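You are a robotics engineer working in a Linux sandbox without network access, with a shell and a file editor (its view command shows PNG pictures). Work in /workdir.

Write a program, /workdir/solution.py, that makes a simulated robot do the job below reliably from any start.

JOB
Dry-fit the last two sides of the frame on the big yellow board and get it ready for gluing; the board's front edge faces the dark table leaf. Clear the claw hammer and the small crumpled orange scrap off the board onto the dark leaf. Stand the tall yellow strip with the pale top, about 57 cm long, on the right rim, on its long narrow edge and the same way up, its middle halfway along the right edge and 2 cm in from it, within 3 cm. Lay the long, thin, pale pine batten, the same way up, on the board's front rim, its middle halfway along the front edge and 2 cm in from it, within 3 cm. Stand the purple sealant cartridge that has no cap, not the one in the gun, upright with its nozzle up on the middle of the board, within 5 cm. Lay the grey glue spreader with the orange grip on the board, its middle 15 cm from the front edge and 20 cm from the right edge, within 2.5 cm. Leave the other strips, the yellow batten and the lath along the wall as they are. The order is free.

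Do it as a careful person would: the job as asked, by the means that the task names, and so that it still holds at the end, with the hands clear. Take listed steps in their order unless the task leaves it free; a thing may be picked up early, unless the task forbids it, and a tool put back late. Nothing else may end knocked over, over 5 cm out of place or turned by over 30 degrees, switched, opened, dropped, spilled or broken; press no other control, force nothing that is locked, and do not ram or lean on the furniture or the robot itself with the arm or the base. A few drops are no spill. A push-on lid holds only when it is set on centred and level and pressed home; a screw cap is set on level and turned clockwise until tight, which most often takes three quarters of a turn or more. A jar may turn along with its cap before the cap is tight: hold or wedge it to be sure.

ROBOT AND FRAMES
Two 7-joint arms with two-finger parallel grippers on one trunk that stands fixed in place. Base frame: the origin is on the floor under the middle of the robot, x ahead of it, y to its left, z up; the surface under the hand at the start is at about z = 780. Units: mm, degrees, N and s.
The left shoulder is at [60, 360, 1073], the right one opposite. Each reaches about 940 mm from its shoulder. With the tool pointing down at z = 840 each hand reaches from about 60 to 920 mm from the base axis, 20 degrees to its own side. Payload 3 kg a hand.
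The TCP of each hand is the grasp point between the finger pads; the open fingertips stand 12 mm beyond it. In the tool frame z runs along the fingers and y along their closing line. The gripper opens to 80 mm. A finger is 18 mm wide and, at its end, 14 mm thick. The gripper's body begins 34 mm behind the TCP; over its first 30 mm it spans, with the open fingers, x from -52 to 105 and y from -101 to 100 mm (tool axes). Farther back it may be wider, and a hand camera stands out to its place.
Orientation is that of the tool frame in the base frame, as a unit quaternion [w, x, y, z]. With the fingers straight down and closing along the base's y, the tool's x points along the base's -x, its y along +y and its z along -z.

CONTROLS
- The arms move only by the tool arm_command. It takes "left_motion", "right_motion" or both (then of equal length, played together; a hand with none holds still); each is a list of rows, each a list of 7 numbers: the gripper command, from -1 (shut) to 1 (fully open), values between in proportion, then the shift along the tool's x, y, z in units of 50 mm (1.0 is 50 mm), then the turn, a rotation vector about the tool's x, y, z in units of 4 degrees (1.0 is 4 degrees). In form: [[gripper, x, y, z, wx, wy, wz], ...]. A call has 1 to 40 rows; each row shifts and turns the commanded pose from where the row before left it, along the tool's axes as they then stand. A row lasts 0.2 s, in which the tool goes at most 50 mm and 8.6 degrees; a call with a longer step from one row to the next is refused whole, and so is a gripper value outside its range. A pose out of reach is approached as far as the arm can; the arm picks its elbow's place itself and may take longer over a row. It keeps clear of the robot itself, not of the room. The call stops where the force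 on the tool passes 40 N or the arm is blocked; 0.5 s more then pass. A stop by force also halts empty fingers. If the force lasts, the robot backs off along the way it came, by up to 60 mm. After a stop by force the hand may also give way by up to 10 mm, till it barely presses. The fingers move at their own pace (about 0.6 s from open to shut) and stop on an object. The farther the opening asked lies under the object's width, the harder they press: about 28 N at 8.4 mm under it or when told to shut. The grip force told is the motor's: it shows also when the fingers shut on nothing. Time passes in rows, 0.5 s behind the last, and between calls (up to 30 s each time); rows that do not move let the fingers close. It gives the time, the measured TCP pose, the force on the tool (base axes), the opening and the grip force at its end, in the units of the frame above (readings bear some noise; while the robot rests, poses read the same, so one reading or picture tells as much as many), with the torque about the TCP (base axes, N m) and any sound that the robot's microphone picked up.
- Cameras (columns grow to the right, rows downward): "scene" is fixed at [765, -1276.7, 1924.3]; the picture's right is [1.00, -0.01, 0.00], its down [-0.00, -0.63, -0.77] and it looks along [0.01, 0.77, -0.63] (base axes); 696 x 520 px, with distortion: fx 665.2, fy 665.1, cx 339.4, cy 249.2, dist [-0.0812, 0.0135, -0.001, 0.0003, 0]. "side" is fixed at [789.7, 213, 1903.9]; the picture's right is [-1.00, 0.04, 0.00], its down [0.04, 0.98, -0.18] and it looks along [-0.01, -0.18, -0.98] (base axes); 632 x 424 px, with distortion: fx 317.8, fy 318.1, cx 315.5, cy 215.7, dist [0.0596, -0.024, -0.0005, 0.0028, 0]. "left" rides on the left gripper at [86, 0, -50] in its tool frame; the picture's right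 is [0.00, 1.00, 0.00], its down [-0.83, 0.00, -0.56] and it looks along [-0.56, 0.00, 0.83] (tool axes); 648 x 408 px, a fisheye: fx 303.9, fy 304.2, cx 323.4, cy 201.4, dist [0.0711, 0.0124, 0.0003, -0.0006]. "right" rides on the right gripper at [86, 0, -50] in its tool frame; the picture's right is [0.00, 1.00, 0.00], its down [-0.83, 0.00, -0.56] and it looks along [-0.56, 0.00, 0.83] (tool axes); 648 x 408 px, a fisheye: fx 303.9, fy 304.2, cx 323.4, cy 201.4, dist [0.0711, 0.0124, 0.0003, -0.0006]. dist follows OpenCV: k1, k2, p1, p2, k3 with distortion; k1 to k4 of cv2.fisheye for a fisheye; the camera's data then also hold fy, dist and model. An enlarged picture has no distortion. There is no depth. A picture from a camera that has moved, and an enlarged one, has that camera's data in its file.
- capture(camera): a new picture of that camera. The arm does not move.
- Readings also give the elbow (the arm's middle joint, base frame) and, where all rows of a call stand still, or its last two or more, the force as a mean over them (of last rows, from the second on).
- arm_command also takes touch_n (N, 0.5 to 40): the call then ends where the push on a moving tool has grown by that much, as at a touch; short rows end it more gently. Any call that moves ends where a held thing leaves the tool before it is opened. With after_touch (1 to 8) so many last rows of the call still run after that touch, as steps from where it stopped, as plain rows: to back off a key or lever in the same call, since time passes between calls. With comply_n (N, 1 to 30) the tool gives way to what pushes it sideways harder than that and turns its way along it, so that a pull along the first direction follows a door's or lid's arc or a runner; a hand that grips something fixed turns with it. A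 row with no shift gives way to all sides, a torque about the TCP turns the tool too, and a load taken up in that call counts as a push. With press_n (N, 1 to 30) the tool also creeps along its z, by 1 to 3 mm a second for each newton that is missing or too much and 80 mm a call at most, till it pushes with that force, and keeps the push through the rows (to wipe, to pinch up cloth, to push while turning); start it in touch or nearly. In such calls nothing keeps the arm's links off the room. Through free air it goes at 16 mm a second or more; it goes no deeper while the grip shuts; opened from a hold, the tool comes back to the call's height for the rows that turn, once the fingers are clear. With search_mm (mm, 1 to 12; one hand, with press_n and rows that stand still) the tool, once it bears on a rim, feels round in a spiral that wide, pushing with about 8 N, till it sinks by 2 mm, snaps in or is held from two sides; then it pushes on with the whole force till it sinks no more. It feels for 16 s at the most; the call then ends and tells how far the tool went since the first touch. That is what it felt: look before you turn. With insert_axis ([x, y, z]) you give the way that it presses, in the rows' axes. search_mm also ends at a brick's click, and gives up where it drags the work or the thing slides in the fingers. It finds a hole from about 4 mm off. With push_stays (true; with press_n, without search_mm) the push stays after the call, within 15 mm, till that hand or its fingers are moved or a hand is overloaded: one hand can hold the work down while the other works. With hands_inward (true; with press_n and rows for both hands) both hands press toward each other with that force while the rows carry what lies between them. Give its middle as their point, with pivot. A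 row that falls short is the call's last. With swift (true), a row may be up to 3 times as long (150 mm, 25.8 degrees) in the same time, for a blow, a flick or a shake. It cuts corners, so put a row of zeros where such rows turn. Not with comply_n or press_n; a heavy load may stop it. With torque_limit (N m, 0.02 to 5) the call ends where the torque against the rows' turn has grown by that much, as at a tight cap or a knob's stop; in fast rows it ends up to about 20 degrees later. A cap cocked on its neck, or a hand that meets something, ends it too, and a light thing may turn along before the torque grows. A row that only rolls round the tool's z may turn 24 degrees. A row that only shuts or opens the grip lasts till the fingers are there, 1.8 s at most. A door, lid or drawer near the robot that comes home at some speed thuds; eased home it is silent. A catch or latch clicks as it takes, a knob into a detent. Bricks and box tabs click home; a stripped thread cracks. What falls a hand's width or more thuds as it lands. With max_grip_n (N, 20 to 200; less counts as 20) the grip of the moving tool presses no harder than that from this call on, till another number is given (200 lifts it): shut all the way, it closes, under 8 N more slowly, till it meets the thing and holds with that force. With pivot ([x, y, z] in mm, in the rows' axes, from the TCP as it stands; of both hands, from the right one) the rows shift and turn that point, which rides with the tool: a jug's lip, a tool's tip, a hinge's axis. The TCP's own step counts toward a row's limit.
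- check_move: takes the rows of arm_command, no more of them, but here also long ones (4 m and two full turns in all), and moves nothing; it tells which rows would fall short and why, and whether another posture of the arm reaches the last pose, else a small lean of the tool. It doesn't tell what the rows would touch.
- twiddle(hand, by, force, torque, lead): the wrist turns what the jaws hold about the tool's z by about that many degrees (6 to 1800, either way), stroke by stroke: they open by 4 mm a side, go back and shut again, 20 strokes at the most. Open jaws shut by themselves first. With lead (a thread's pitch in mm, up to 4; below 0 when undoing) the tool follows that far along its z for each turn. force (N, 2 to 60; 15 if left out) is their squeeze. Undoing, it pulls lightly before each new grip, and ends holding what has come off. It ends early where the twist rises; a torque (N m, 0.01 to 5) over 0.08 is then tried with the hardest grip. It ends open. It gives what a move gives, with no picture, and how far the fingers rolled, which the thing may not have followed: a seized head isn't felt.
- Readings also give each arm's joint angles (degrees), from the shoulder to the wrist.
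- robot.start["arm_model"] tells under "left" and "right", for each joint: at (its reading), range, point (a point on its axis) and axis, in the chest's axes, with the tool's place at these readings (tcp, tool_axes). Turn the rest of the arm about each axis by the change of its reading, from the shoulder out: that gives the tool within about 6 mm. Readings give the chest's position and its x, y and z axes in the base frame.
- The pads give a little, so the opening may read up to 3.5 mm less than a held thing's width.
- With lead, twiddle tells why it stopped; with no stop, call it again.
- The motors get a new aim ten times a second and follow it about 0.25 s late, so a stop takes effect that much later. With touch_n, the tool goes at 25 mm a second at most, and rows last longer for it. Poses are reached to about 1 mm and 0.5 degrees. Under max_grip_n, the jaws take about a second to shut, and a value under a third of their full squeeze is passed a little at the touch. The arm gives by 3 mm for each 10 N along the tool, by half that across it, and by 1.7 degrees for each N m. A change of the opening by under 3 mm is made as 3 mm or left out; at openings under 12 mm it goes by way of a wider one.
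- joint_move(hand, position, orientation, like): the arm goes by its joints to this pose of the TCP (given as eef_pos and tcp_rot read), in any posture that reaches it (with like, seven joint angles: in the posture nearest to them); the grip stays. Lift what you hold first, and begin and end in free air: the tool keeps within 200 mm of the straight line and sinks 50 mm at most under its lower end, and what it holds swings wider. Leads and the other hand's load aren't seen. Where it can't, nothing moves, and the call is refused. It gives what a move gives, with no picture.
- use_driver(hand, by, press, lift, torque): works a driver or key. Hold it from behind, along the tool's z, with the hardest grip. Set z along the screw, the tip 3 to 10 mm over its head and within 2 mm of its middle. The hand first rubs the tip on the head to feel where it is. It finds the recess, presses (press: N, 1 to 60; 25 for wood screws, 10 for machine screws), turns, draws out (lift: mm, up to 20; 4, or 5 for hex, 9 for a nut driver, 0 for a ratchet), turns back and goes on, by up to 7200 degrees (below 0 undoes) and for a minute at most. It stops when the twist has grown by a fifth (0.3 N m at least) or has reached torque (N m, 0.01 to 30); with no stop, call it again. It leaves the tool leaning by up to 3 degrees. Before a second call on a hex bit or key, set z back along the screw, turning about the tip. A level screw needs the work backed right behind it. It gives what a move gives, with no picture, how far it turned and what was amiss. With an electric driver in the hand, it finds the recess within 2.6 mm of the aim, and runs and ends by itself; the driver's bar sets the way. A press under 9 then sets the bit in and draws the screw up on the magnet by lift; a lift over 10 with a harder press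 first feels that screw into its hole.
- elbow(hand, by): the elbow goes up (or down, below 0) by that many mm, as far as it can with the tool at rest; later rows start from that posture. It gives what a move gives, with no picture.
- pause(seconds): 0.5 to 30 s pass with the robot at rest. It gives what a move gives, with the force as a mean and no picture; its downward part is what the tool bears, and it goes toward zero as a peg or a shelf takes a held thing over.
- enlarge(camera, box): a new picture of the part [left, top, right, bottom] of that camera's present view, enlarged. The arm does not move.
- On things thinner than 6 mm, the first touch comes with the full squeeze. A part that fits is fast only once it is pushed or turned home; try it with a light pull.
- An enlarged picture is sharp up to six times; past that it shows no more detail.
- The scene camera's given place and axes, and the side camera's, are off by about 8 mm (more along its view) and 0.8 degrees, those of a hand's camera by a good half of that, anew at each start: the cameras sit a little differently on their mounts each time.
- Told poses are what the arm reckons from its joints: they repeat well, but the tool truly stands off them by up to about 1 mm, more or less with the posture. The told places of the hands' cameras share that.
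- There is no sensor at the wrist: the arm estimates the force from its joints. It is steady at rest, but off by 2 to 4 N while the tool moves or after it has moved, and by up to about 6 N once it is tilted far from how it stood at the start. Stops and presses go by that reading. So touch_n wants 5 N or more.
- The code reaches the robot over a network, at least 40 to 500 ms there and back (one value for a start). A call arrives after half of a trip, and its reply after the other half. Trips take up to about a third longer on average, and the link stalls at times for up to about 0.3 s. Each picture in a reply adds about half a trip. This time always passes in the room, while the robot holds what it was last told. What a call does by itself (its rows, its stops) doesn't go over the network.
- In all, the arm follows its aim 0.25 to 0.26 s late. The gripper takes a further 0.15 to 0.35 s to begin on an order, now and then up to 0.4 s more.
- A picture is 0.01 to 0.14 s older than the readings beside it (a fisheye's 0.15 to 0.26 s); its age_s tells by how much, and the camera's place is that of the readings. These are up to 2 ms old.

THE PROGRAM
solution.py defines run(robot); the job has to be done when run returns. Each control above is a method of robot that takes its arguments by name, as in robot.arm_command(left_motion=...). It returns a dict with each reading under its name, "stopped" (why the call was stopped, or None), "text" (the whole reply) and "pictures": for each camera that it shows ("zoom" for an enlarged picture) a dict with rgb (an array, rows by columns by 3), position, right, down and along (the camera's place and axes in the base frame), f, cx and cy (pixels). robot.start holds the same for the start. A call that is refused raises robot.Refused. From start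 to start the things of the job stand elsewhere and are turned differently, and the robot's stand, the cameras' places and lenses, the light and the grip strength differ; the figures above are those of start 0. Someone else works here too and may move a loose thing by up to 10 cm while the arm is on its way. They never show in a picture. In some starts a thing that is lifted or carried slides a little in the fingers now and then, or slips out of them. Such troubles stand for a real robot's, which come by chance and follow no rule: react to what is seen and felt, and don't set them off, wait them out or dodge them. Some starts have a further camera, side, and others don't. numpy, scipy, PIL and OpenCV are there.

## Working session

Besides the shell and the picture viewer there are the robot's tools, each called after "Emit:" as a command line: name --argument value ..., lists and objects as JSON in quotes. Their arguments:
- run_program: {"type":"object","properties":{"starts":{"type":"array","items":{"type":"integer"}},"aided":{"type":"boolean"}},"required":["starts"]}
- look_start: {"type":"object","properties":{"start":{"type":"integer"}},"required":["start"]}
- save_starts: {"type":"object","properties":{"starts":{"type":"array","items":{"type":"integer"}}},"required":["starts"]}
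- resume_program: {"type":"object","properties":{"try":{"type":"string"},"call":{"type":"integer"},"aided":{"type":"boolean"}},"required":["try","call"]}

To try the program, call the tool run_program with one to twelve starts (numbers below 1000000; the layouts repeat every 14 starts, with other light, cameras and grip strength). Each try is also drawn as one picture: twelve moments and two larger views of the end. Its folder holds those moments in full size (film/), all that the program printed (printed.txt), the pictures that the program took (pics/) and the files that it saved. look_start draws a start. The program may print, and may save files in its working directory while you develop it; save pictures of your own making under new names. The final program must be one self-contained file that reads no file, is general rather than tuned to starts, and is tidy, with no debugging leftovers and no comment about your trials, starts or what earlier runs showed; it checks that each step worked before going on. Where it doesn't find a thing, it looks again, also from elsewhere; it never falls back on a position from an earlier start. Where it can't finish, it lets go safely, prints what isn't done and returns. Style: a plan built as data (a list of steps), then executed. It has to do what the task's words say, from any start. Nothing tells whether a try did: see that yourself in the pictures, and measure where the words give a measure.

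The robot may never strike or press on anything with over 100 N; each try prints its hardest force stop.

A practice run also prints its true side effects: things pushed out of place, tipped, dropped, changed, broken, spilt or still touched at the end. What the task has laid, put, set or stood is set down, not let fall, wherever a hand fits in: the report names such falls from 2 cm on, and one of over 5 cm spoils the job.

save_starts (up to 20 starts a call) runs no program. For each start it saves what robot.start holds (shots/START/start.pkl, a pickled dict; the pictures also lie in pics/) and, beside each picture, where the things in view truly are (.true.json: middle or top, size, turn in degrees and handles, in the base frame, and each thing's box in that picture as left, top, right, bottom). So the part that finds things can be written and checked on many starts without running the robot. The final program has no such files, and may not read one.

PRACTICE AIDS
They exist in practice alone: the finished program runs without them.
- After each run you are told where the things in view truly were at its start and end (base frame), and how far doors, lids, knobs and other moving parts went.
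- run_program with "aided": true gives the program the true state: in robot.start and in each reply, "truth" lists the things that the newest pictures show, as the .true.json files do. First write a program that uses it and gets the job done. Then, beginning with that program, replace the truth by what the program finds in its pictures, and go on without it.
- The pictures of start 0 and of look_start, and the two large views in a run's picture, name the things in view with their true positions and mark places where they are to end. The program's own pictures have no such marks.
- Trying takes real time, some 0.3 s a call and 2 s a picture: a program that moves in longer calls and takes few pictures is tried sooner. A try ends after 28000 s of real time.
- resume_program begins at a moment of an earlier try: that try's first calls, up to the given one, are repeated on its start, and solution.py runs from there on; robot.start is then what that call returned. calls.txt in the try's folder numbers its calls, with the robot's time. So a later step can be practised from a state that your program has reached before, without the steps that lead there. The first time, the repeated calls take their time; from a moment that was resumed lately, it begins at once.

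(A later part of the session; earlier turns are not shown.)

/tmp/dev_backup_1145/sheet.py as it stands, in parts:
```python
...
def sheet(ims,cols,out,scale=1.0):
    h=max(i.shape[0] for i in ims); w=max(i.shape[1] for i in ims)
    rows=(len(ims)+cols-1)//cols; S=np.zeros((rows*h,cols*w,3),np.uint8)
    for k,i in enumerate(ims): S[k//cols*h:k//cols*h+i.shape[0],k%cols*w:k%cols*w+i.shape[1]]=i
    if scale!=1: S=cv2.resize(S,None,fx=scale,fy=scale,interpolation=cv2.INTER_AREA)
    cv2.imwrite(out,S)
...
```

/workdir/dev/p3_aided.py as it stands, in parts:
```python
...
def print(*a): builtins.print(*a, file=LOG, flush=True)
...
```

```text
truly, at the start (base frame, mm): claw hammer middle [683.0, 117.0, 798.0], turned -129.0 degrees; dark table leaf top [329.0, 250.0, 780.0], turned -90.0 degrees; creased film scrap middle [845.0, 210.0, 789.0], its own corners [[825.0, 223.0, 784.0], [839.0, 187.0, 784.0], [865.0, 197.0, 784.0], [852.0, 233.0, 784.0]], 82% lying open; yellow frame strip middle [799.0, 258.0, 810.0], turned 176.0 degrees; right rim strip on the yellow board top [772.0, -168.0, 784.0], turned -90.0 degrees; thin pine batten middle [809.0, -3.0, 797.0], turned -157.0 degrees; front rim on the yellow board top [533.0, 210.0, 784.0], turned -90.0 degrees; sealant cartridge middle [755.0, -223.0, 803.0], turned -94.0 degrees; yellow board top [773.0, 210.0, 784.0], turned -90.0 degrees; plastic glue spreader middle [410.0, -108.0, 787.0], turned -114.0 degrees; red nozzle cap middle [516.0, -374.0, 808.0], turned -180.0 degrees; washer middle [775.0, -335.0, 827.0], turned -90.0 degrees; yellow board middle [773.0, 210.0, 782.0], turned -90.0 degrees; washer middle [799.0, -305.0, 827.0], turned -90.0 degrees; nut middle [785.0, -380.0, 830.0], turned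 -70.0 degrees; desk stand drawer middle [800.0, -352.0, 798.0], slid to 0.0 (shut 0.0, open 100.0)
truly, at the end (base frame, mm): claw hammer middle [299.0, 421.0, 794.0], turned -90.0 degrees; dark table leaf top [329.0, 250.0, 780.0], turned -90.0 degrees; creased film scrap middle [328.0, 691.0, 786.0], its own corners [[336.0, 678.0, 780.0], [337.0, 681.0, 781.0], [323.0, 705.0, 780.0], [318.0, 700.0, 780.0]], 19% lying open; yellow frame strip middle [777.0, -165.0, 804.0], turned 0.0 degrees; right rim strip on the yellow board top [772.0, -168.0, 784.0], turned -90.0 degrees; thin pine batten middle [533.0, 210.0, 791.0], turned -90.0 degrees; front rim on the yellow board top [533.0, 210.0, 784.0], turned -90.0 degrees; sealant cartridge middle [774.0, 209.0, 941.0], turned 48.0 degrees; yellow board top [773.0, 210.0, 784.0], turned -90.0 degrees; plastic glue spreader middle [655.0, 12.0, 791.0], turned -120.0 degrees; gun trigger middle [451.0, -700.0, 800.0], turned to -0.0 degrees (shut 0.0, open 26.0); caulking gun middle [467.0, -618.0, 802.0], turned 90.0 degrees; loaded sealant cartridge middle [517.0, -526.0, 808.0], turned -180.0 degrees; gun push rod middle [517.0, -750.0, 809.0], slid to 0.0 (shut -40.0, open 150.0); gun release tab middle [532.0, -758.0, 811.0], turned to -0.0 degrees (shut 0.0, open 18.0); short chipboard strip middle [603.0, 623.0, 808.0], turned 180.0 degrees
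truly, parts that move: desk stand drawer slides from 0 (shut) to 100 (open) mm: 0 at the start, 0 to 0 on the way, 0 at the end; gun trigger turns from 0 (shut) to 26 (open) degrees: -0 at the start, -0 to -0 on the way, -0 at the end; gun push rod slides from -40 (shut) to 150 (open) mm: 0 at the start, 0 to 0 on the way, 0 at the end; gun release tab turns from 0 (shut) to 18 (open) degrees: -0 at the start, -0 to -0 on the way, -0 at the end; left clip handle turns from 0 (shut) to 142 (open) degrees: 0 at the start, 0 to 0 on the way, 0 at the end; right clip handle turns from 0 (shut) to 142 (open) degrees: 0 at the start, 0 to 0 on the way, 0 at the end; second started nail slides from 0 (shut) to 21 (open) mm: 0 at the start, 0 to 0 on the way, 0 at the end; third started nail slides from 0 (shut) to 21 (open) mm: 0 at the start, 0 to 0 on the way, 0 at the end
Done: clear the hammer onto the leaf.
Done: take the cartridge away from the right rim.
Done: set the strip aside, so that it and the batten need not cross.
Done: clear the scrap onto the leaf.
Done: lay the batten on the front rim.
Done: stand the strip on the right rim.
Done: lay the spreader on the board.
Done: stand the cartridge on the middle of the board.

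start 147004: the program ran to its end; ended at 572 s after 214 calls; force stops 0; side effects: none; picture: runs/035_start147004/film.png
truly, at the start (base frame, mm): claw hammer middle [683.0, 67.0, 798.0], turned -129.0 degrees; dark table leaf top [329.0, 200.0, 780.0], turned -90.0 degrees; creased film scrap middle [845.0, 160.0, 789.0], its own corners [[825.0, 173.0, 784.0], [838.0, 137.0, 784.0], [865.0, 147.0, 784.0], [852.0, 183.0, 784.0]], 82% lying open; yellow frame strip middle [799.0, 208.0, 810.0], turned 176.0 degrees; right rim strip on the yellow board top [772.0, -218.0, 784.0], turned -90.0 degrees; thin pine batten middle [809.0, -53.0, 797.0], turned -157.0 degrees; front rim on the yellow board top [533.0, 160.0, 784.0], turned -90.0 degrees; sealant cartridge middle [755.0, -273.0, 803.0], turned -94.0 degrees; yellow board top [773.0, 160.0, 784.0], turned -90.0 degrees; plastic glue spreader middle [454.0, -293.0, 787.0], turned 128.0 degrees; red nozzle cap middle [516.0, -424.0, 808.0], turned -180.0 degrees; washer middle [775.0, -385.0, 827.0], turned -90.0 degrees; washer middle [799.0, -355.0, 827.0], turned -90.0 degrees; yellow board middle [773.0, 160.0, 782.0], turned -90.0 degrees; nut middle [785.0, -430.0, 830.0], turned -70.0 degrees; desk stand drawer middle [800.0, -402.0, 798.0], slid to 0.0 (shut 0.0, open 100.0)
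truly, at the end (base frame, mm): claw hammer middle [328.0, 425.0, 794.0], turned -90.0 degrees; dark table leaf top [329.0, 200.0, 780.0], turned -90.0 degrees; creased film scrap middle [338.0, 693.0, 786.0], its own corners [[353.0, 688.0, 781.0], [350.0, 697.0, 780.0], [323.0, 695.0, 780.0], [326.0, 690.0, 780.0]], 16% lying open; yellow frame strip middle [769.0, -217.0, 804.0], turned -1.0 degrees; right rim strip on the yellow board top [772.0, -218.0, 784.0], turned -90.0 degrees; thin pine batten middle [534.0, 163.0, 791.0], turned -90.0 degrees; front rim on the yellow board top [533.0, 160.0, 784.0], turned -90.0 degrees; sealant cartridge middle [775.0, 158.0, 942.0], turned 44.0 degrees; yellow board top [773.0, 160.0, 784.0], turned -90.0 degrees; plastic glue spreader middle [667.0, -40.0, 791.0], turned 179.0 degrees; caulking gun middle [467.0, -668.0, 802.0], turned 90.0 degrees; gun trigger middle [451.0, -750.0, 800.0], turned to -0.0 degrees (shut 0.0, open 26.0); loaded sealant cartridge middle [517.0, -576.0, 808.0], turned -180.0 degrees; gun push rod middle [517.0, -800.0, 809.0], slid to 0.0 (shut -40.0, open 150.0); gun release tab middle [532.0, -808.0, 811.0], turned to -0.0 degrees (shut 0.0, open 18.0); short chipboard strip middle [603.0, 573.0, 808.0], turned 180.0 degrees
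truly, parts that move: desk stand drawer slides from 0 (shut) to 100 (open) mm: 0 at the start, 0 to 0 on the way, 0 at the end; gun trigger turns from 0 (shut) to 26 (open) degrees: -0 at the start, -0 to -0 on the way, -0 at the end; gun push rod slides from -40 (shut) to 150 (open) mm: 0 at the start, 0 to 0 on the way, 0 at the end; gun release tab turns from 0 (shut) to 18 (open) degrees: -0 at the start, -0 to -0 on the way, -0 at the end; left clip handle turns from 0 (shut) to 142 (open) degrees: 0 at the start, 0 to 0 on the way, 0 at the end; right clip handle turns from 0 (shut) to 142 (open) degrees: 0 at the start, 0 to 0 on the way, 0 at the end
Done: clear the hammer onto the leaf.
Done: take the cartridge away from the right rim.
Done: set the strip aside, so that it and the batten need not cross.
Done: clear the scrap onto the leaf.
Done: lay the batten on the front rim.
Done: stand the strip on the right rim.
Done: lay the spreader on the board.
Done: stand the cartridge on the middle of the board.

start 362605: the program ran to its end; ended at 635 s after 218 calls; force stops 0; side effects: none; picture: runs/035_start362605/film.png
truly, at the start (base frame, mm): claw hammer middle [733.0, 117.0, 798.0], turned -129.0 degrees; dark table leaf top [379.0, 250.0, 780.0], turned -90.0 degrees; creased film scrap middle [895.0, 210.0, 789.0], its own corners [[875.0, 223.0, 784.0], [889.0, 187.0, 784.0], [915.0, 197.0, 784.0], [902.0, 233.0, 784.0]], 82% lying open; yellow frame strip middle [849.0, 258.0, 810.0], turned 176.0 degrees; right rim strip on the yellow board top [822.0, -168.0, 784.0], turned -90.0 degrees; thin pine batten middle [859.0, -3.0, 797.0], turned -157.0 degrees; front rim on the yellow board top [583.0, 210.0, 784.0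], turned -90.0 degrees; sealant cartridge middle [805.0, -223.0, 803.0], turned -94.0 degrees; yellow board top [823.0, 210.0, 784.0], turned -90.0 degrees; plastic glue spreader middle [457.0, -128.0, 787.0], turned 80.0 degrees; washer middle [825.0, -335.0, 827.0], turned -90.0 degrees; washer middle [849.0, -305.0, 827.0], turned -90.0 degrees; red nozzle cap middle [566.0, -374.0, 808.0], turned -180.0 degrees; nut middle [835.0, -380.0, 830.0], turned -70.0 degrees; desk stand drawer middle [850.0, -352.0, 798.0], slid to 0.0 (shut 0.0, open 100.0); wing nut middle [868.0, -396.0, 836.0], turned -30.0 degrees
truly, at the end (base frame, mm): claw hammer middle [387.0, 423.0, 794.0], turned 90.0 degrees; dark table leaf top [379.0, 250.0, 780.0], turned -90.0 degrees; creased film scrap middle [383.0, 689.0, 786.0], its own corners [[386.0, 674.0, 780.0], [395.0, 681.0, 782.0], [378.0, 703.0, 780.0], [373.0, 697.0, 781.0]], 22% lying open; yellow frame strip middle [812.0, -165.0, 804.0], turned 0.0 degrees; right rim strip on the yellow board top [822.0, -168.0, 784.0], turned -90.0 degrees; thin pine batten middle [583.0, 212.0, 791.0], turned -90.0 degrees; front rim on the yellow board top [583.0, 210.0, 784.0], turned -90.0 degrees; sealant cartridge middle [825.0, 210.0, 941.0], turned 48.0 degrees; yellow board top [823.0, 210.0, 784.0], turned -90.0 degrees; plastic glue spreader middle [713.0, 10.0, 791.0], turned 91.0 degrees; gun trigger middle [501.0, -700.0, 800.0], turned to -0.0 degrees (shut 0.0, open 26.0); caulking gun middle [517.0, -618.0, 802.0], turned 90.0 degrees; loaded sealant cartridge middle [567.0, -526.0, 808.0], turned -180.0 degrees; gun push rod middle [567.0, -750.0, 809.0], slid to 0.0 (shut -40.0, open 150.0); gun release tab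 middle [582.0, -758.0, 811.0], turned to -0.0 degrees (shut 0.0, open 18.0); short chipboard strip middle [653.0, 623.0, 808.0], turned 180.0 degrees
truly, parts that move: desk stand drawer slides from 0 (shut) to 100 (open) mm: 0 at the start, 0 to 0 on the way, 0 at the end; gun trigger turns from 0 (shut) to 26 (open) degrees: -0 at the start, -0 to -0 on the way, -0 at the end; gun push rod slides from -40 (shut) to 150 (open) mm: 0 at the start, 0 to 0 on the way, 0 at the end; gun release tab turns from 0 (shut) to 18 (open) degrees: -0 at the start, -0 to -0 on the way, -0 at the end; left clip handle turns from 0 (shut) to 142 (open) degrees: 0 at the start, 0 to 0 on the way, 0 at the end; right clip handle turns from 0 (shut) to 142 (open) degrees: 0 at the start, 0 to 0 on the way, 0 at the end
Done: clear the hammer onto the leaf.
Done: take the cartridge away from the right rim.
Done: set the strip aside, so that it and the batten need not cross.
Done: clear the scrap onto the leaf.
Done: lay the batten on the front rim.
Done: stand the strip on the right rim.
Done: lay the spreader on the board.
Done: stand the cartridge on the middle of the board.

start 48810: the program ran to its end; ended at 683 s after 260 calls; force stops 0; side effects: none; picture: runs/035_start48810/film.png
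truly, at the start (base frame, mm): claw hammer middle [733.0, 167.0, 798.0], turned -129.0 degrees; dark table leaf top [379.0, 300.0, 780.0], turned -90.0 degrees; creased film scrap middle [895.0, 260.0, 789.0], its own corners [[875.0, 273.0, 784.0], [889.0, 237.0, 784.0], [915.0, 247.0, 784.0], [902.0, 283.0, 784.0]], 82% lying open; yellow frame strip middle [849.0, 308.0, 810.0], turned 176.0 degrees; right rim strip on the yellow board top [822.0, -118.0, 784.0], turned -90.0 degrees; thin pine batten middle [859.0, 47.0, 797.0], turned -157.0 degrees; front rim on the yellow board top [583.0, 260.0, 784.0], turned -90.0 degrees; sealant cartridge middle [805.0, -173.0, 803.0], turned -94.0 degrees; yellow board top [823.0, 260.0, 784.0], turned -90.0 degrees; plastic glue spreader middle [482.0, -96.0, 787.0], turned 88.0 degrees; red nozzle cap middle [566.0, -324.0, 808.0], turned -180.0 degrees; washer middle [825.0, -285.0, 827.0], turned -90.0 degrees; washer middle [849.0, -255.0, 827.0], turned -90.0 degrees; nut middle [835.0, -330.0, 830.0], turned -70.0 degrees; loaded sealant cartridge middle [567.0, -476.0, 808.0], turned -180.0 degrees; desk stand drawer middle [850.0, -302.0, 798.0], slid to 0.0 (shut 0.0, open 100.0)
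truly, at the end (base frame, mm): claw hammer middle [378.0, 423.0, 794.0], turned -90.0 degrees; dark table leaf top [379.0, 300.0, 780.0], turned -90.0 degrees; creased film scrap middle [385.0, 689.0, 786.0], its own corners [[379.0, 675.0, 780.0], [389.0, 676.0, 781.0], [389.0, 703.0, 780.0], [383.0, 703.0, 780.0]], 18% lying open; yellow frame strip middle [824.0, -117.0, 804.0], turned 0.0 degrees; right rim strip on the yellow board top [822.0, -118.0, 784.0], turned -90.0 degrees; thin pine batten middle [584.0, 264.0, 791.0], turned -90.0 degrees; front rim on the yellow board top [583.0, 260.0, 784.0], turned -90.0 degrees; sealant cartridge middle [825.0, 258.0, 941.0], turned 49.0 degrees; yellow board top [823.0, 260.0, 784.0], turned -90.0 degrees; plastic glue spreader middle [708.0, 58.0, 791.0], turned -1.0 degrees; gun trigger middle [501.0, -650.0, 800.0], turned to -0.0 degrees (shut 0.0, open 26.0); caulking gun middle [517.0, -568.0, 802.0], turned 90.0 degrees; gun push rod middle [567.0, -700.0, 809.0], slid to 0.0 (shut -40.0, open 150.0); gun release tab middle [582.0, -708.0, 811.0], turned to -0.0 degrees (shut 0.0, open 18.0); loaded sealant cartridge middle [567.0, -476.0, 808.0], turned -180.0 degrees; short chipboard strip middle [653.0, 673.0, 808.0], turned 180.0 degrees
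truly, parts that move: desk stand drawer slides from 0 (shut) to 100 (open) mm: 0 at the start, 0 to 0 on the way, 0 at the end; gun trigger turns from 0 (shut) to 26 (open) degrees: -0 at the start, -0 to -0 on the way, -0 at the end; gun push rod slides from -40 (shut) to 150 (open) mm: 0 at the start, 0 to 0 on the way, 0 at the end; gun release tab turns from 0 (shut) to 18 (open) degrees: -0 at the start, -0 to -0 on the way, -0 at the end; left clip handle turns from 0 (shut) to 142 (open) degrees: 0 at the start, 0 to 0 on the way, 0 at the end; right clip handle turns from 0 (shut) to 142 (open) degrees: 0 at the start, 0 to 0 on the way, 0 at the end; cartridge piston slides from 0 (shut) to 107 (open) mm: 0 at the start, 0 to 0 on the way, 0 at the end
Trying again to make room: the fingers missed the spreader.
Done: clear the hammer onto the leaf.
Done: take the cartridge away from the right rim.
Done: set the strip aside, so that it and the batten need not cross.
Done: clear the scrap onto the leaf.
Done: lay the batten on the front rim.
Done: stand the strip on the right rim.
Done: lay the spreader on the board.
Done: stand the cartridge on the middle of the board.

start 799841: the program ran to its end; ended at 656 s after 212 calls; force stops 0; side effects: none; picture: runs/035_start799841/film.png
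truly, at the start (base frame, mm): claw hammer middle [783.0, 167.0, 798.0], turned -129.0 degrees; dark table leaf top [429.0, 300.0, 780.0], turned -90.0 degrees; creased film scrap middle [945.0, 260.0, 789.0], its own corners [[925.0, 273.0, 784.0], [939.0, 237.0, 784.0], [965.0, 247.0, 784.0], [952.0, 283.0, 784.0]], 82% lying open; yellow frame strip middle [899.0, 308.0, 810.0], turned 176.0 degrees; right rim strip on the yellow board top [872.0, -118.0, 784.0], turned -90.0 degrees; thin pine batten middle [909.0, 47.0, 797.0], turned -157.0 degrees; front rim on the yellow board top [633.0, 260.0, 784.0], turned -90.0 degrees; sealant cartridge middle [855.0, -173.0, 803.0], turned -94.0 degrees; yellow board top [873.0, 260.0, 784.0], turned -90.0 degrees; plastic glue spreader middle [493.0, -313.0, 787.0], turned 67.0 degrees; red nozzle cap middle [616.0, -324.0, 808.0], turned -180.0 degrees; yellow board middle [873.0, 260.0, 782.0], turned -90.0 degrees; short chipboard strip middle [703.0, 673.0, 808.0], turned 180.0 degrees; washer middle [875.0, -285.0, 827.0], turned -90.0 degrees; washer middle [899.0, -255.0, 827.0], turned -90.0 degrees; nut middle [885.0, -330.0, 830.0], turned -70.0 degrees
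truly, at the end (base frame, mm): claw hammer middle [424.0, 419.0, 794.0], turned -91.0 degrees; dark table leaf top [429.0, 300.0, 780.0], turned -90.0 degrees; creased film scrap middle [428.0, 692.0, 786.0], its own corners [[430.0, 677.0, 780.0], [434.0, 680.0, 780.0], [427.0, 707.0, 780.0], [422.0, 703.0, 780.0]], 18% lying open; yellow frame strip middle [869.0, -114.0, 804.0], turned 0.0 degrees; right rim strip on the yellow board top [872.0, -118.0, 784.0], turned -90.0 degrees; thin pine batten middle [632.0, 263.0, 791.0], turned -90.0 degrees; front rim on the yellow board top [633.0, 260.0, 784.0], turned -90.0 degrees; sealant cartridge middle [872.0, 263.0, 941.0], turned 53.0 degrees; yellow board top [873.0, 260.0, 784.0], turned -90.0 degrees; plastic glue spreader middle [760.0, 59.0, 791.0], turned 60.0 degrees; gun trigger middle [551.0, -650.0, 800.0], turned to -0.0 degrees (shut 0.0, open 26.0); caulking gun middle [567.0, -568.0, 802.0], turned 90.0 degrees; gun push rod middle [617.0, -700.0, 809.0], slid to 0.0 (shut -40.0, open 150.0); gun release tab middle [632.0, -708.0, 811.0], turned to -0.0 degrees (shut 0.0, open 18.0); loaded sealant cartridge middle [617.0, -476.0, 808.0], turned -180.0 degrees; short chipboard strip middle [703.0, 673.0, 808.0], turned 180.0 degrees
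truly, parts that move: gun trigger turns from 0 (shut) to 26 (open) degrees: -0 at the start, -0 to -0 on the way, -0 at the end; gun push rod slides from -40 (shut) to 150 (open) mm: 0 at the start, 0 to 0 on the way, 0 at the end; gun release tab turns from 0 (shut) to 18 (open) degrees: -0 at the start, -0 to -0 on the way, -0 at the end; desk stand drawer slides from 0 (shut) to 100 (open) mm: 0 at the start, 0 to 0 on the way, 0 at the end; left clip handle turns from 0 (shut) to 142 (open) degrees: 0 at the start, 0 to 0 on the way, 0 at the end; right clip handle turns from 0 (shut) to 142 (open) degrees: 0 at the start, 0 to 0 on the way, 0 at the end; first started nail slides from 0 (shut) to 21 (open) mm: 0 at the start, 0 to 0 on the way, 0 at the end
Done: clear the hammer onto the leaf.
Done: take the cartridge away from the right rim.
Done: set the strip aside, so that it and the batten need not cross.
Done: clear the scrap onto the leaf.
Done: lay the batten on the front rim.
Done: stand the strip on the right rim.
Done: lay the spreader on the board.
Done: stand the cartridge on the middle of the board.

start 523538: the program ran to its end; ended at 660 s after 231 calls; force stops 0; side effects: none; picture: runs/035_start523538/film.png
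truly, at the start (base frame, mm): claw hammer middle [733.0, 117.0, 798.0], turned -129.0 degrees; dark table leaf top [379.0, 250.0, 780.0], turned -90.0 degrees; creased film scrap middle [895.0, 210.0, 789.0], its own corners [[875.0, 223.0, 784.0], [889.0, 187.0, 784.0], [915.0, 197.0, 784.0], [902.0, 233.0, 784.0]], 82% lying open; yellow frame strip middle [849.0, 258.0, 810.0], turned 176.0 degrees; right rim strip on the yellow board top [822.0, -168.0, 784.0], turned -90.0 degrees; thin pine batten middle [859.0, -3.0, 797.0], turned -157.0 degrees; front rim on the yellow board top [583.0, 210.0, 784.0], turned -90.0 degrees; sealant cartridge middle [805.0, -223.0, 803.0], turned -94.0 degrees; yellow board top [823.0, 210.0, 784.0], turned -90.0 degrees; plastic glue spreader middle [476.0, -154.0, 787.0], turned 95.0 degrees; red nozzle cap middle [566.0, -374.0, 808.0], turned -180.0 degrees; washer middle [825.0, -335.0, 827.0], turned -90.0 degrees; washer middle [849.0, -305.0, 827.0], turned -90.0 degrees; nut middle [835.0, -380.0, 830.0], turned -70.0 degrees; desk stand drawer middle [850.0, -352.0, 798.0], slid to 0.0 (shut 0.0, open 100.0); wing nut middle [868.0, -396.0, 836.0], turned -30.0 degrees
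truly, at the end (base frame, mm): claw hammer middle [378.0, 396.0, 794.0], turned -91.0 degrees; dark table leaf top [379.0, 250.0, 780.0], turned -90.0 degrees; creased film scrap middle [379.0, 689.0, 786.0], its own corners [[376.0, 675.0, 780.0], [383.0, 676.0, 781.0], [382.0, 703.0, 780.0], [375.0, 702.0, 781.0]], 21% lying open; yellow frame strip middle [815.0, -165.0, 804.0], turned 0.0 degrees; right rim strip on the yellow board top [822.0, -168.0, 784.0], turned -90.0 degrees; thin pine batten middle [584.0, 211.0, 791.0], turned -90.0 degrees; front rim on the yellow board top [583.0, 210.0, 784.0], turned -90.0 degrees; sealant cartridge middle [824.0, 210.0, 941.0], turned 49.0 degrees; yellow board top [823.0, 210.0, 784.0], turned -90.0 degrees; plastic glue spreader middle [716.0, 10.0, 791.0], turned 90.0 degrees; gun trigger middle [501.0, -700.0, 800.0], turned to -0.0 degrees (shut 0.0, open 26.0); caulking gun middle [517.0, -618.0, 802.0], turned 90.0 degrees; loaded sealant cartridge middle [567.0, -526.0, 808.0], turned -180.0 degrees; gun push rod middle [567.0, -750.0, 809.0], slid to 0.0 (shut -40.0, open 150.0); gun release tab middle [582.0, -758.0, 811.0], turned to -0.0 degrees (shut 0.0, open 18.0); short chipboard strip middle [653.0, 623.0, 808.0], turned 180.0 degrees
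truly, parts that move: desk stand drawer slides from 0 (shut) to 100 (open) mm: 0 at the start, 0 to 0 on the way, 0 at the end; gun trigger turns from 0 (shut) to 26 (open) degrees: -0 at the start, -0 to -0 on the way, -0 at the end; gun release tab turns from 0 (shut) to 18 (open) degrees: -0 at the start, -0 to -0 on the way, -0 at the end; left clip handle turns from 0 (shut) to 142 (open) degrees: 0 at the start, 0 to 0 on the way, 0 at the end; right clip handle turns from 0 (shut) to 142 (open) degrees: 0 at the start, 0 to 0 on the way, 0 at the end; gun push rod slides from -40 (shut) to 150 (open) mm: 0 at the start, 0 to 0 on the way, 0 at the end
Trying again to clear the hammer onto the leaf: the right hand did not arrive (stopped in row 3 (right hand): the held thing left the tool; the commanded pose is now the measured one).
Done: clear the hammer onto the leaf.
Done: take the cartridge away from the right rim.
Done: set the strip aside, so that it and the batten need not cross.
Done: clear the scrap onto the leaf.
Done: lay the batten on the front rim.
Done: stand the strip on the right rim.
Done: lay the spreader on the board.
Done: stand the cartridge on the middle of the board.

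start 666059: the program ran to its end; ended at 568 s after 213 calls; force stops 0; side effects: none; picture: runs/035_start666059/film.png
truly, at the start (base frame, mm): claw hammer middle [683.0, 117.0, 798.0], turned -129.0 degrees; dark table leaf top [329.0, 250.0, 780.0], turned -90.0 degrees; creased film scrap middle [845.0, 210.0, 789.0], its own corners [[825.0, 223.0, 784.0], [839.0, 187.0, 784.0], [865.0, 197.0, 784.0], [852.0, 233.0, 784.0]], 82% lying open; yellow frame strip middle [799.0, 258.0, 810.0], turned 176.0 degrees; right rim strip on the yellow board top [772.0, -168.0, 784.0], turned -90.0 degrees; thin pine batten middle [809.0, -3.0, 797.0], turned -157.0 degrees; front rim on the yellow board top [533.0, 210.0, 784.0], turned -90.0 degrees; sealant cartridge middle [755.0, -223.0, 803.0], turned -94.0 degrees; yellow board top [773.0, 210.0, 784.0], turned -90.0 degrees; plastic glue spreader middle [454.0, -281.0, 787.0], turned -67.0 degrees; yellow board middle [773.0, 210.0, 782.0], turned -90.0 degrees; red nozzle cap middle [516.0, -374.0, 808.0], turned -180.0 degrees; washer middle [799.0, -305.0, 827.0], turned -90.0 degrees; washer middle [775.0, -335.0, 827.0], turned -90.0 degrees; nut middle [785.0, -380.0, 830.0], turned -70.0 degrees; desk stand drawer middle [800.0, -352.0, 798.0], slid to 0.0 (shut 0.0, open 100.0)
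truly, at the end (base frame, mm): claw hammer middle [326.0, 424.0, 794.0], turned -90.0 degrees; dark table leaf top [329.0, 250.0, 780.0], turned -90.0 degrees; creased film scrap middle [334.0, 689.0, 786.0], its own corners [[341.0, 677.0, 782.0], [347.0, 688.0, 781.0], [321.0, 697.0, 780.0], [321.0, 691.0, 780.0]], 22% lying open; yellow frame strip middle [765.0, -166.0, 804.0], turned 0.0 degrees; right rim strip on the yellow board top [772.0, -168.0, 784.0], turned -90.0 degrees; thin pine batten middle [532.0, 210.0, 791.0], turned -89.0 degrees; front rim on the yellow board top [533.0, 210.0, 784.0], turned -90.0 degrees; sealant cartridge middle [773.0, 210.0, 941.0], turned 48.0 degrees; yellow board top [773.0, 210.0, 784.0], turned -90.0 degrees; plastic glue spreader middle [663.0, 3.0, 791.0], turned 0.0 degrees; gun trigger middle [451.0, -700.0, 800.0], turned to -0.0 degrees (shut 0.0, open 26.0); caulking gun middle [467.0, -618.0, 802.0], turned 90.0 degrees; loaded sealant cartridge middle [517.0, -526.0, 808.0], turned -180.0 degrees; gun push rod middle [517.0, -750.0, 809.0], slid to 0.0 (shut -40.0, open 150.0); gun release tab middle [532.0, -758.0, 811.0], turned to -0.0 degrees (shut 0.0, open 18.0); short chipboard strip middle [603.0, 623.0, 808.0], turned 180.0 degrees
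truly, parts that move: desk stand drawer slides from 0 (shut) to 100 (open) mm: 0 at the start, 0 to 0 on the way, 0 at the end; gun trigger turns from 0 (shut) to 26 (open) degrees: -0 at the start, -0 to -0 on the way, -0 at the end; gun push rod slides from -40 (shut) to 150 (open) mm: 0 at the start, 0 to 0 on the way, 0 at the end; gun release tab turns from 0 (shut) to 18 (open) degrees: -0 at the start, -0 to -0 on the way, -0 at the end; left clip handle turns from 0 (shut) to 142 (open) degrees: 0 at the start, 0 to 0 on the way, 0 at the end; right clip handle turns from 0 (shut) to 142 (open) degrees: 0 at the start, 0 to 0 on the way, 0 at the end; first started nail slides from 0 (shut) to 21 (open) mm: 0 at the start, 0 to 0 on the way, 0 at the end
Done: clear the hammer onto the leaf.
Done: take the cartridge away from the right rim.
Done: set the strip aside, so that it and the batten need not cross.
Done: clear the scrap onto the leaf.
Done: lay the batten on the front rim.
Done: stand the strip on the right rim.
Done: lay the spreader on the board.
Done: stand the cartridge on the middle of the board.

start 15704: the program ran to its end; ended at 707 s after 266 calls; force stops 0; side effects: none; picture: runs/035_start15704/film.png
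truly, at the start (base frame, mm): claw hammer middle [683.0, 67.0, 798.0], turned -129.0 degrees; dark table leaf top [329.0, 200.0, 780.0], turned -90.0 degrees; creased film scrap middle [845.0, 160.0, 789.0], its own corners [[825.0, 173.0, 784.0], [838.0, 137.0, 784.0], [865.0, 147.0, 784.0], [852.0, 183.0, 784.0]], 82% lying open; yellow frame strip middle [799.0, 208.0, 810.0], turned 176.0 degrees; right rim strip on the yellow board top [772.0, -218.0, 784.0], turned -90.0 degrees; thin pine batten middle [809.0, -53.0, 797.0], turned -157.0 degrees; front rim on the yellow board top [533.0, 160.0, 784.0], turned -90.0 degrees; sealant cartridge middle [755.0, -273.0, 803.0], turned -94.0 degrees; yellow board top [773.0, 160.0, 784.0], turned -90.0 degrees; plastic glue spreader middle [429.0, -102.0, 787.0], turned -81.0 degrees; yellow board middle [773.0, 160.0, 782.0], turned -90.0 degrees; red nozzle cap middle [516.0, -424.0, 808.0], turned -180.0 degrees; washer middle [775.0, -385.0, 827.0], turned -90.0 degrees; washer middle [799.0, -355.0, 827.0], turned -90.0 degrees
truly, at the end (base frame, mm): claw hammer middle [300.0, 418.0, 794.0], turned -90.0 degrees; dark table leaf top [329.0, 200.0, 780.0], turned -90.0 degrees; creased film scrap middle [331.0, 690.0, 786.0], its own corners [[345.0, 684.0, 780.0], [343.0, 692.0, 781.0], [315.0, 693.0, 780.0], [319.0, 688.0, 780.0]], 18% lying open; yellow frame strip middle [772.0, -215.0, 804.0], turned 0.0 degrees; right rim strip on the yellow board top [772.0, -218.0, 784.0], turned -90.0 degrees; thin pine batten middle [533.0, 160.0, 791.0], turned -90.0 degrees; front rim on the yellow board top [533.0, 160.0, 784.0], turned -90.0 degrees; sealant cartridge middle [776.0, 157.0, 942.0],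 turned 45.0 degrees; yellow board top [773.0, 160.0, 784.0], turned -90.0 degrees; plastic glue spreader middle [662.0, -42.0, 791.0], turned -90.0 degrees; caulking gun middle [467.0, -668.0, 802.0], turned 90.0 degrees; loaded sealant cartridge middle [517.0, -576.0, 808.0], turned -180.0 degrees; gun trigger middle [451.0, -750.0, 800.0], turned to -0.0 degrees (shut 0.0, open 26.0); gun push rod middle [517.0, -800.0, 809.0], slid to 0.0 (shut -40.0, open 150.0); gun release tab middle [532.0, -808.0, 811.0], turned to -0.0 degrees (shut 0.0, open 18.0); short chipboard strip middle [603.0, 573.0, 808.0], turned 180.0 degrees
truly, parts that move: gun trigger turns from 0 (shut) to 26 (open) degrees: -0 at the start, -0 to -0 on the way, -0 at the end; gun push rod slides from -40 (shut) to 150 (open) mm: 0 at the start, 0 to 0 on the way, 0 at the end; gun release tab turns from 0 (shut) to 18 (open) degrees: -0 at the start, -0 to -0 on the way, -0 at the end; desk stand drawer slides from 0 (shut) to 100 (open) mm: 0 at the start, 0 to 0 on the way, 0 at the end; left clip handle turns from 0 (shut) to 142 (open) degrees: 0 at the start, 0 to 0 on the way, 0 at the end; right clip handle turns from 0 (shut) to 142 (open) degrees: 0 at the start, 0 to 0 on the way, 0 at the end
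Trying again to clear the hammer onto the leaf: the right hand did not arrive (stopped in row 10 (right hand): the held thing left the tool; the commanded pose is now the measured one).
Trying again to clear the hammer onto the leaf: the right hand did not arrive (stopped in row 10 (right hand): the held thing left the tool; the commanded pose is now the measured one).
Done: clear the hammer onto the leaf.
Done: take the cartridge away from the right rim.
Done: set the strip aside, so that it and the batten need not cross.
Done: clear the scrap onto the leaf.
Done: lay the batten on the front rim.
Done: stand the strip on the right rim.
Done: lay the spreader on the board.
Done: stand the cartridge on the middle of the board.

start 340169: the program ran to its end; ended at 651 s after 237 calls; force stops 0; side effects: none; picture: runs/035_start340169/film.png
truly, at the start (base frame, mm): claw hammer middle [683.0, 167.0, 798.0], turned -129.0 degrees; dark table leaf top [329.0, 300.0, 780.0], turned -90.0 degrees; creased film scrap middle [845.0, 260.0, 789.0], its own corners [[825.0, 273.0, 784.0], [839.0, 237.0, 784.0], [865.0, 247.0, 784.0], [852.0, 283.0, 784.0]], 82% lying open; yellow frame strip middle [799.0, 308.0, 810.0], turned 176.0 degrees; right rim strip on the yellow board top [772.0, -118.0, 784.0], turned -90.0 degrees; thin pine batten middle [809.0, 47.0, 797.0], turned -157.0 degrees; front rim on the yellow board top [533.0, 260.0, 784.0], turned -90.0 degrees; sealant cartridge middle [755.0, -173.0, 803.0], turned -94.0 degrees; yellow board top [773.0, 260.0, 784.0], turned -90.0 degrees; plastic glue spreader middle [417.0, -75.0, 787.0], turned -44.0 degrees; yellow board middle [773.0, 260.0, 782.0], turned -90.0 degrees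; red nozzle cap middle [516.0, -324.0, 808.0], turned -180.0 degrees; washer middle [775.0, -285.0, 827.0], turned -90.0 degrees; washer middle [799.0, -255.0, 827.0], turned -90.0 degrees; nut middle [785.0, -330.0, 830.0], turned -70.0 degrees; short chipboard strip middle [603.0, 673.0, 808.0], turned 180.0 degrees
truly, at the end (base frame, mm): claw hammer middle [298.0, 420.0, 794.0], turned -90.0 degrees; dark table leaf top [329.0, 300.0, 780.0], turned -90.0 degrees; creased film scrap middle [327.0, 684.0, 786.0], its own corners [[317.0, 673.0, 780.0], [324.0, 670.0, 780.0], [337.0, 695.0, 780.0], [331.0, 697.0, 780.0]], 20% lying open; yellow frame strip middle [765.0, -116.0, 804.0], turned 0.0 degrees; right rim strip on the yellow board top [772.0, -118.0, 784.0], turned -90.0 degrees; thin pine batten middle [533.0, 261.0, 791.0], turned -90.0 degrees; front rim on the yellow board top [533.0, 260.0, 784.0], turned -90.0 degrees; sealant cartridge middle [774.0, 260.0, 941.0], turned 52.0 degrees; yellow board top [773.0, 260.0, 784.0], turned -90.0 degrees; plastic glue spreader middle [662.0, 59.0, 791.0], turned -31.0 degrees; gun trigger middle [451.0, -650.0, 800.0], turned to -0.0 degrees (shut 0.0, open 26.0); caulking gun middle [467.0, -568.0, 802.0], turned 90.0 degrees; gun push rod middle [517.0, -700.0, 809.0], slid to 0.0 (shut -40.0, open 150.0); gun release tab middle [532.0, -708.0, 811.0], turned to -0.0 degrees (shut 0.0, open 18.0); loaded sealant cartridge middle [517.0, -476.0, 808.0], turned -180.0 degrees; short chipboard strip middle [603.0, 673.0, 808.0], turned 180.0 degrees
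truly, parts that move: gun trigger turns from 0 (shut) to 26 (open) degrees: -0 at the start, -0 to -0 on the way, -0 at the end; gun push rod slides from -40 (shut) to 150 (open) mm: 0 at the start, 0 to 0 on the way, 0 at the end; gun release tab turns from 0 (shut) to 18 (open) degrees: -0 at the start, -0 to -0 on the way, -0 at the end; third started nail slides from 0 (shut) to 21 (open) mm: 0 at the start, 0 to 0 on the way, 0 at the end; desk stand drawer slides from 0 (shut) to 100 (open) mm: 0 at the start, 0 to 0 on the way, 0 at the end; left clip handle turns from 0 (shut) to 142 (open) degrees: 0 at the start, 0 to 0 on the way, 0 at the end; right clip handle turns from 0 (shut) to 142 (open) degrees: 0 at the start, 0 to 0 on the way, 0 at the end; second started nail slides from 0 (shut) to 21 (open) mm: 0 at the start, 0 to 0 on the way, 0 at the end
Trying again to lay the spreader on the board: the fingers missed the spreader.
Done: clear the hammer onto the leaf.
Done: take the cartridge away from the right rim.
Done: set the strip aside, so that it and the batten need not cross.
Done: clear the scrap onto the leaf.
Done: lay the batten on the front rim.
Done: stand the strip on the right rim.
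Done: lay the spreader on the board.
Done: stand the cartridge on the middle of the board.
```

```bash
python -c "print([s%14 for s in [610400, 83021, 271994, 905117, 147004, 362605, 48810, 799841, 523538, 666059, 15704, 340169]])"
```

```text
[0, 1, 2, 3, 4, 5, 6, 7, 8, 9, 10, 11]
```

```bash
cd /workdir; for s in 340169 48810; do echo == $s; ls runs/035_start$s/pics | grep png | wc -l; done; head -3 runs/035_start340169/calls.txt | cut -c1-200; grep -n capture runs/035_start340169/calls.txt | cut -c1-80 | sed -n 24,42p; cat dev/pv.py; ls runs/035_start340169/pics | grep png | tr '\n' ' '
```

```text
== 340169
58
== 48810
59
1 0.2 s capture
2 0.7 s capture
3 5.5 s arm_command
122:122 340.8 s capture
125:125 355.9 s capture
127:127 361.3 s capture
130:130 375.7 s capture
141:141 404.1 s capture
146:146 420.9 s capture
157:157 445.1 s capture
159:159 450.4 s capture
163:163 463.8 s capture
170:170 481.9 s capture
172:172 488.9 s capture
174:174 493.5 s capture
176:176 497.3 s capture
178:178 502.2 s capture
180:180 508.0 s capture
182:182 510.1 s capture
185:185 516.3 s capture
196:196 543.0 s capture
198:198 548.5 s capture
import sys,pickle,numpy as np,cv2
sys.path.insert(0,'/workdir/dev'); from sheet import sheet
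P=pickle.load(open('/workdir/runs/%s/seen.pkl'%sys.argv[1],'rb'))[0]; ims=[]
for i in map(int,sys.argv[3:]):
    im=np.ascontiguousarray(P[i]['rgb'][...,::-1]); cv2.putText(im,str(i),(5,20),0,.7,(0,255,0),2); ims.append(im)
sheet(ims,2 if len(ims)<=4 else 3,'/tmp/a.png',float(sys.argv[2]))
000_left.png 000_right.png 000_scene.png 000_side.png 001_scene.png 002_side.png 006_left.png 010_left.png 014_right.png 018_right.png 023_left.png 029_right.png 045_left.png 051_right.png 054_right.png 068_right.png 072_right.png 087_left.png 089_left.png 093_left.png 106_left.png 108_left.png 111_left.png 129_left.png 132_left.png 136_left.png 149_left.png 152_left.png 155_left.png 158_left.png 161_left.png 174_left.png 179_right.png 191_right.png 194_right.png 198_left.png 206_left.png 208_left.png 210_left.png 212_left.png 215_left.png 217_left.png 219_left.png 222_left.png 234_left.png 236_left.png 238_left.png 240_left.png 243_left.png 245_left.png 247_left.png 250_left.png 263_left.png 268_left.png 271_left.png 273_left.png 275_left.png 277_left.png 
```

View /workdir/runs/035_start340169/film.png

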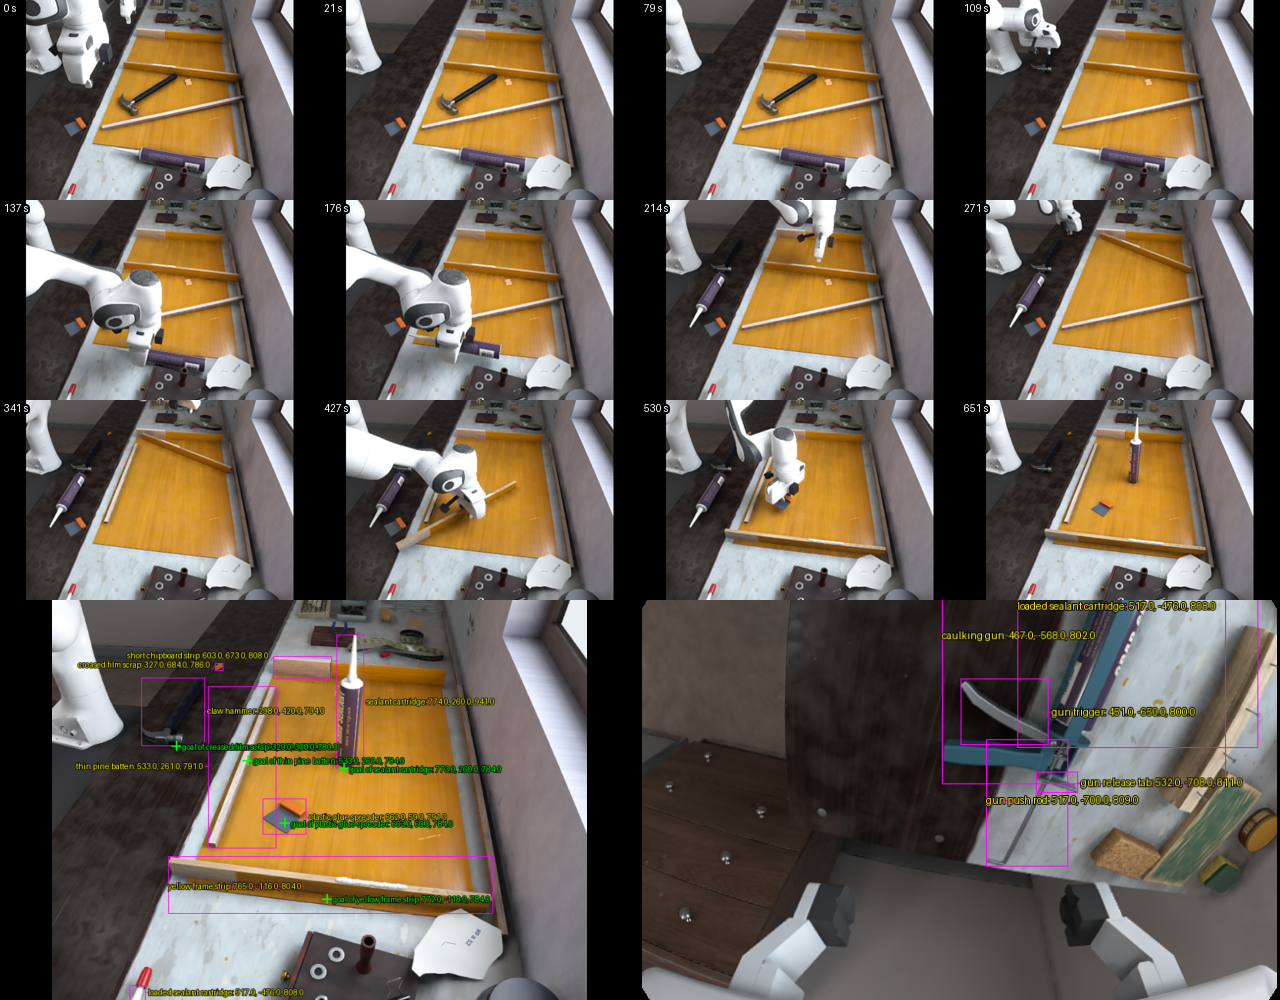

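```bash
cd /workdir; python - <<'E'
import sys,cv2
sys.path.insert(0,'/workdir/dev'); from sheet import sheet
ims=[]
for n in ['198_left','206_left','208_left','219_left','222_left','234_left']:
    im=cv2.imread(f'runs/035_start340169/pics/{n}.png'); cv2.putText(im,n,(5,20),0,.7,(0,255,0),2); ims.append(im)
sheet(ims,3,'/tmp/a.png',0.62)
E
sed -n 156,186p runs/035_start340169/calls.txt | tr '\n' ';'
```

```text
156 444.9 s arm_command;157 445.1 s capture;158 450.1 s arm_command;159 450.4 s capture;160 457.8 s arm_command;161 463.3 s arm_command;162 463.6 s check_move;163 463.8 s capture;164 465.6 s arm_command;165 470.2 s arm_command;166 472.1 s arm_command;167 473.7 s arm_command;168 475.4 s arm_command;169 481.6 s arm_command;170 481.9 s capture;171 488.7 s arm_command;172 488.9 s capture;173 493.2 s arm_command;174 493.5 s capture;175 497.1 s arm_command;176 497.3 s capture;177 501.9 s arm_command;178 502.2 s capture;179 507.7 s arm_command;180 508.0 s capture;181 509.9 s arm_command;182 510.1 s capture;183 515.8 s arm_command;184 516.1 s check_move;185 516.3 s capture;186 518.1 s arm_command;
```

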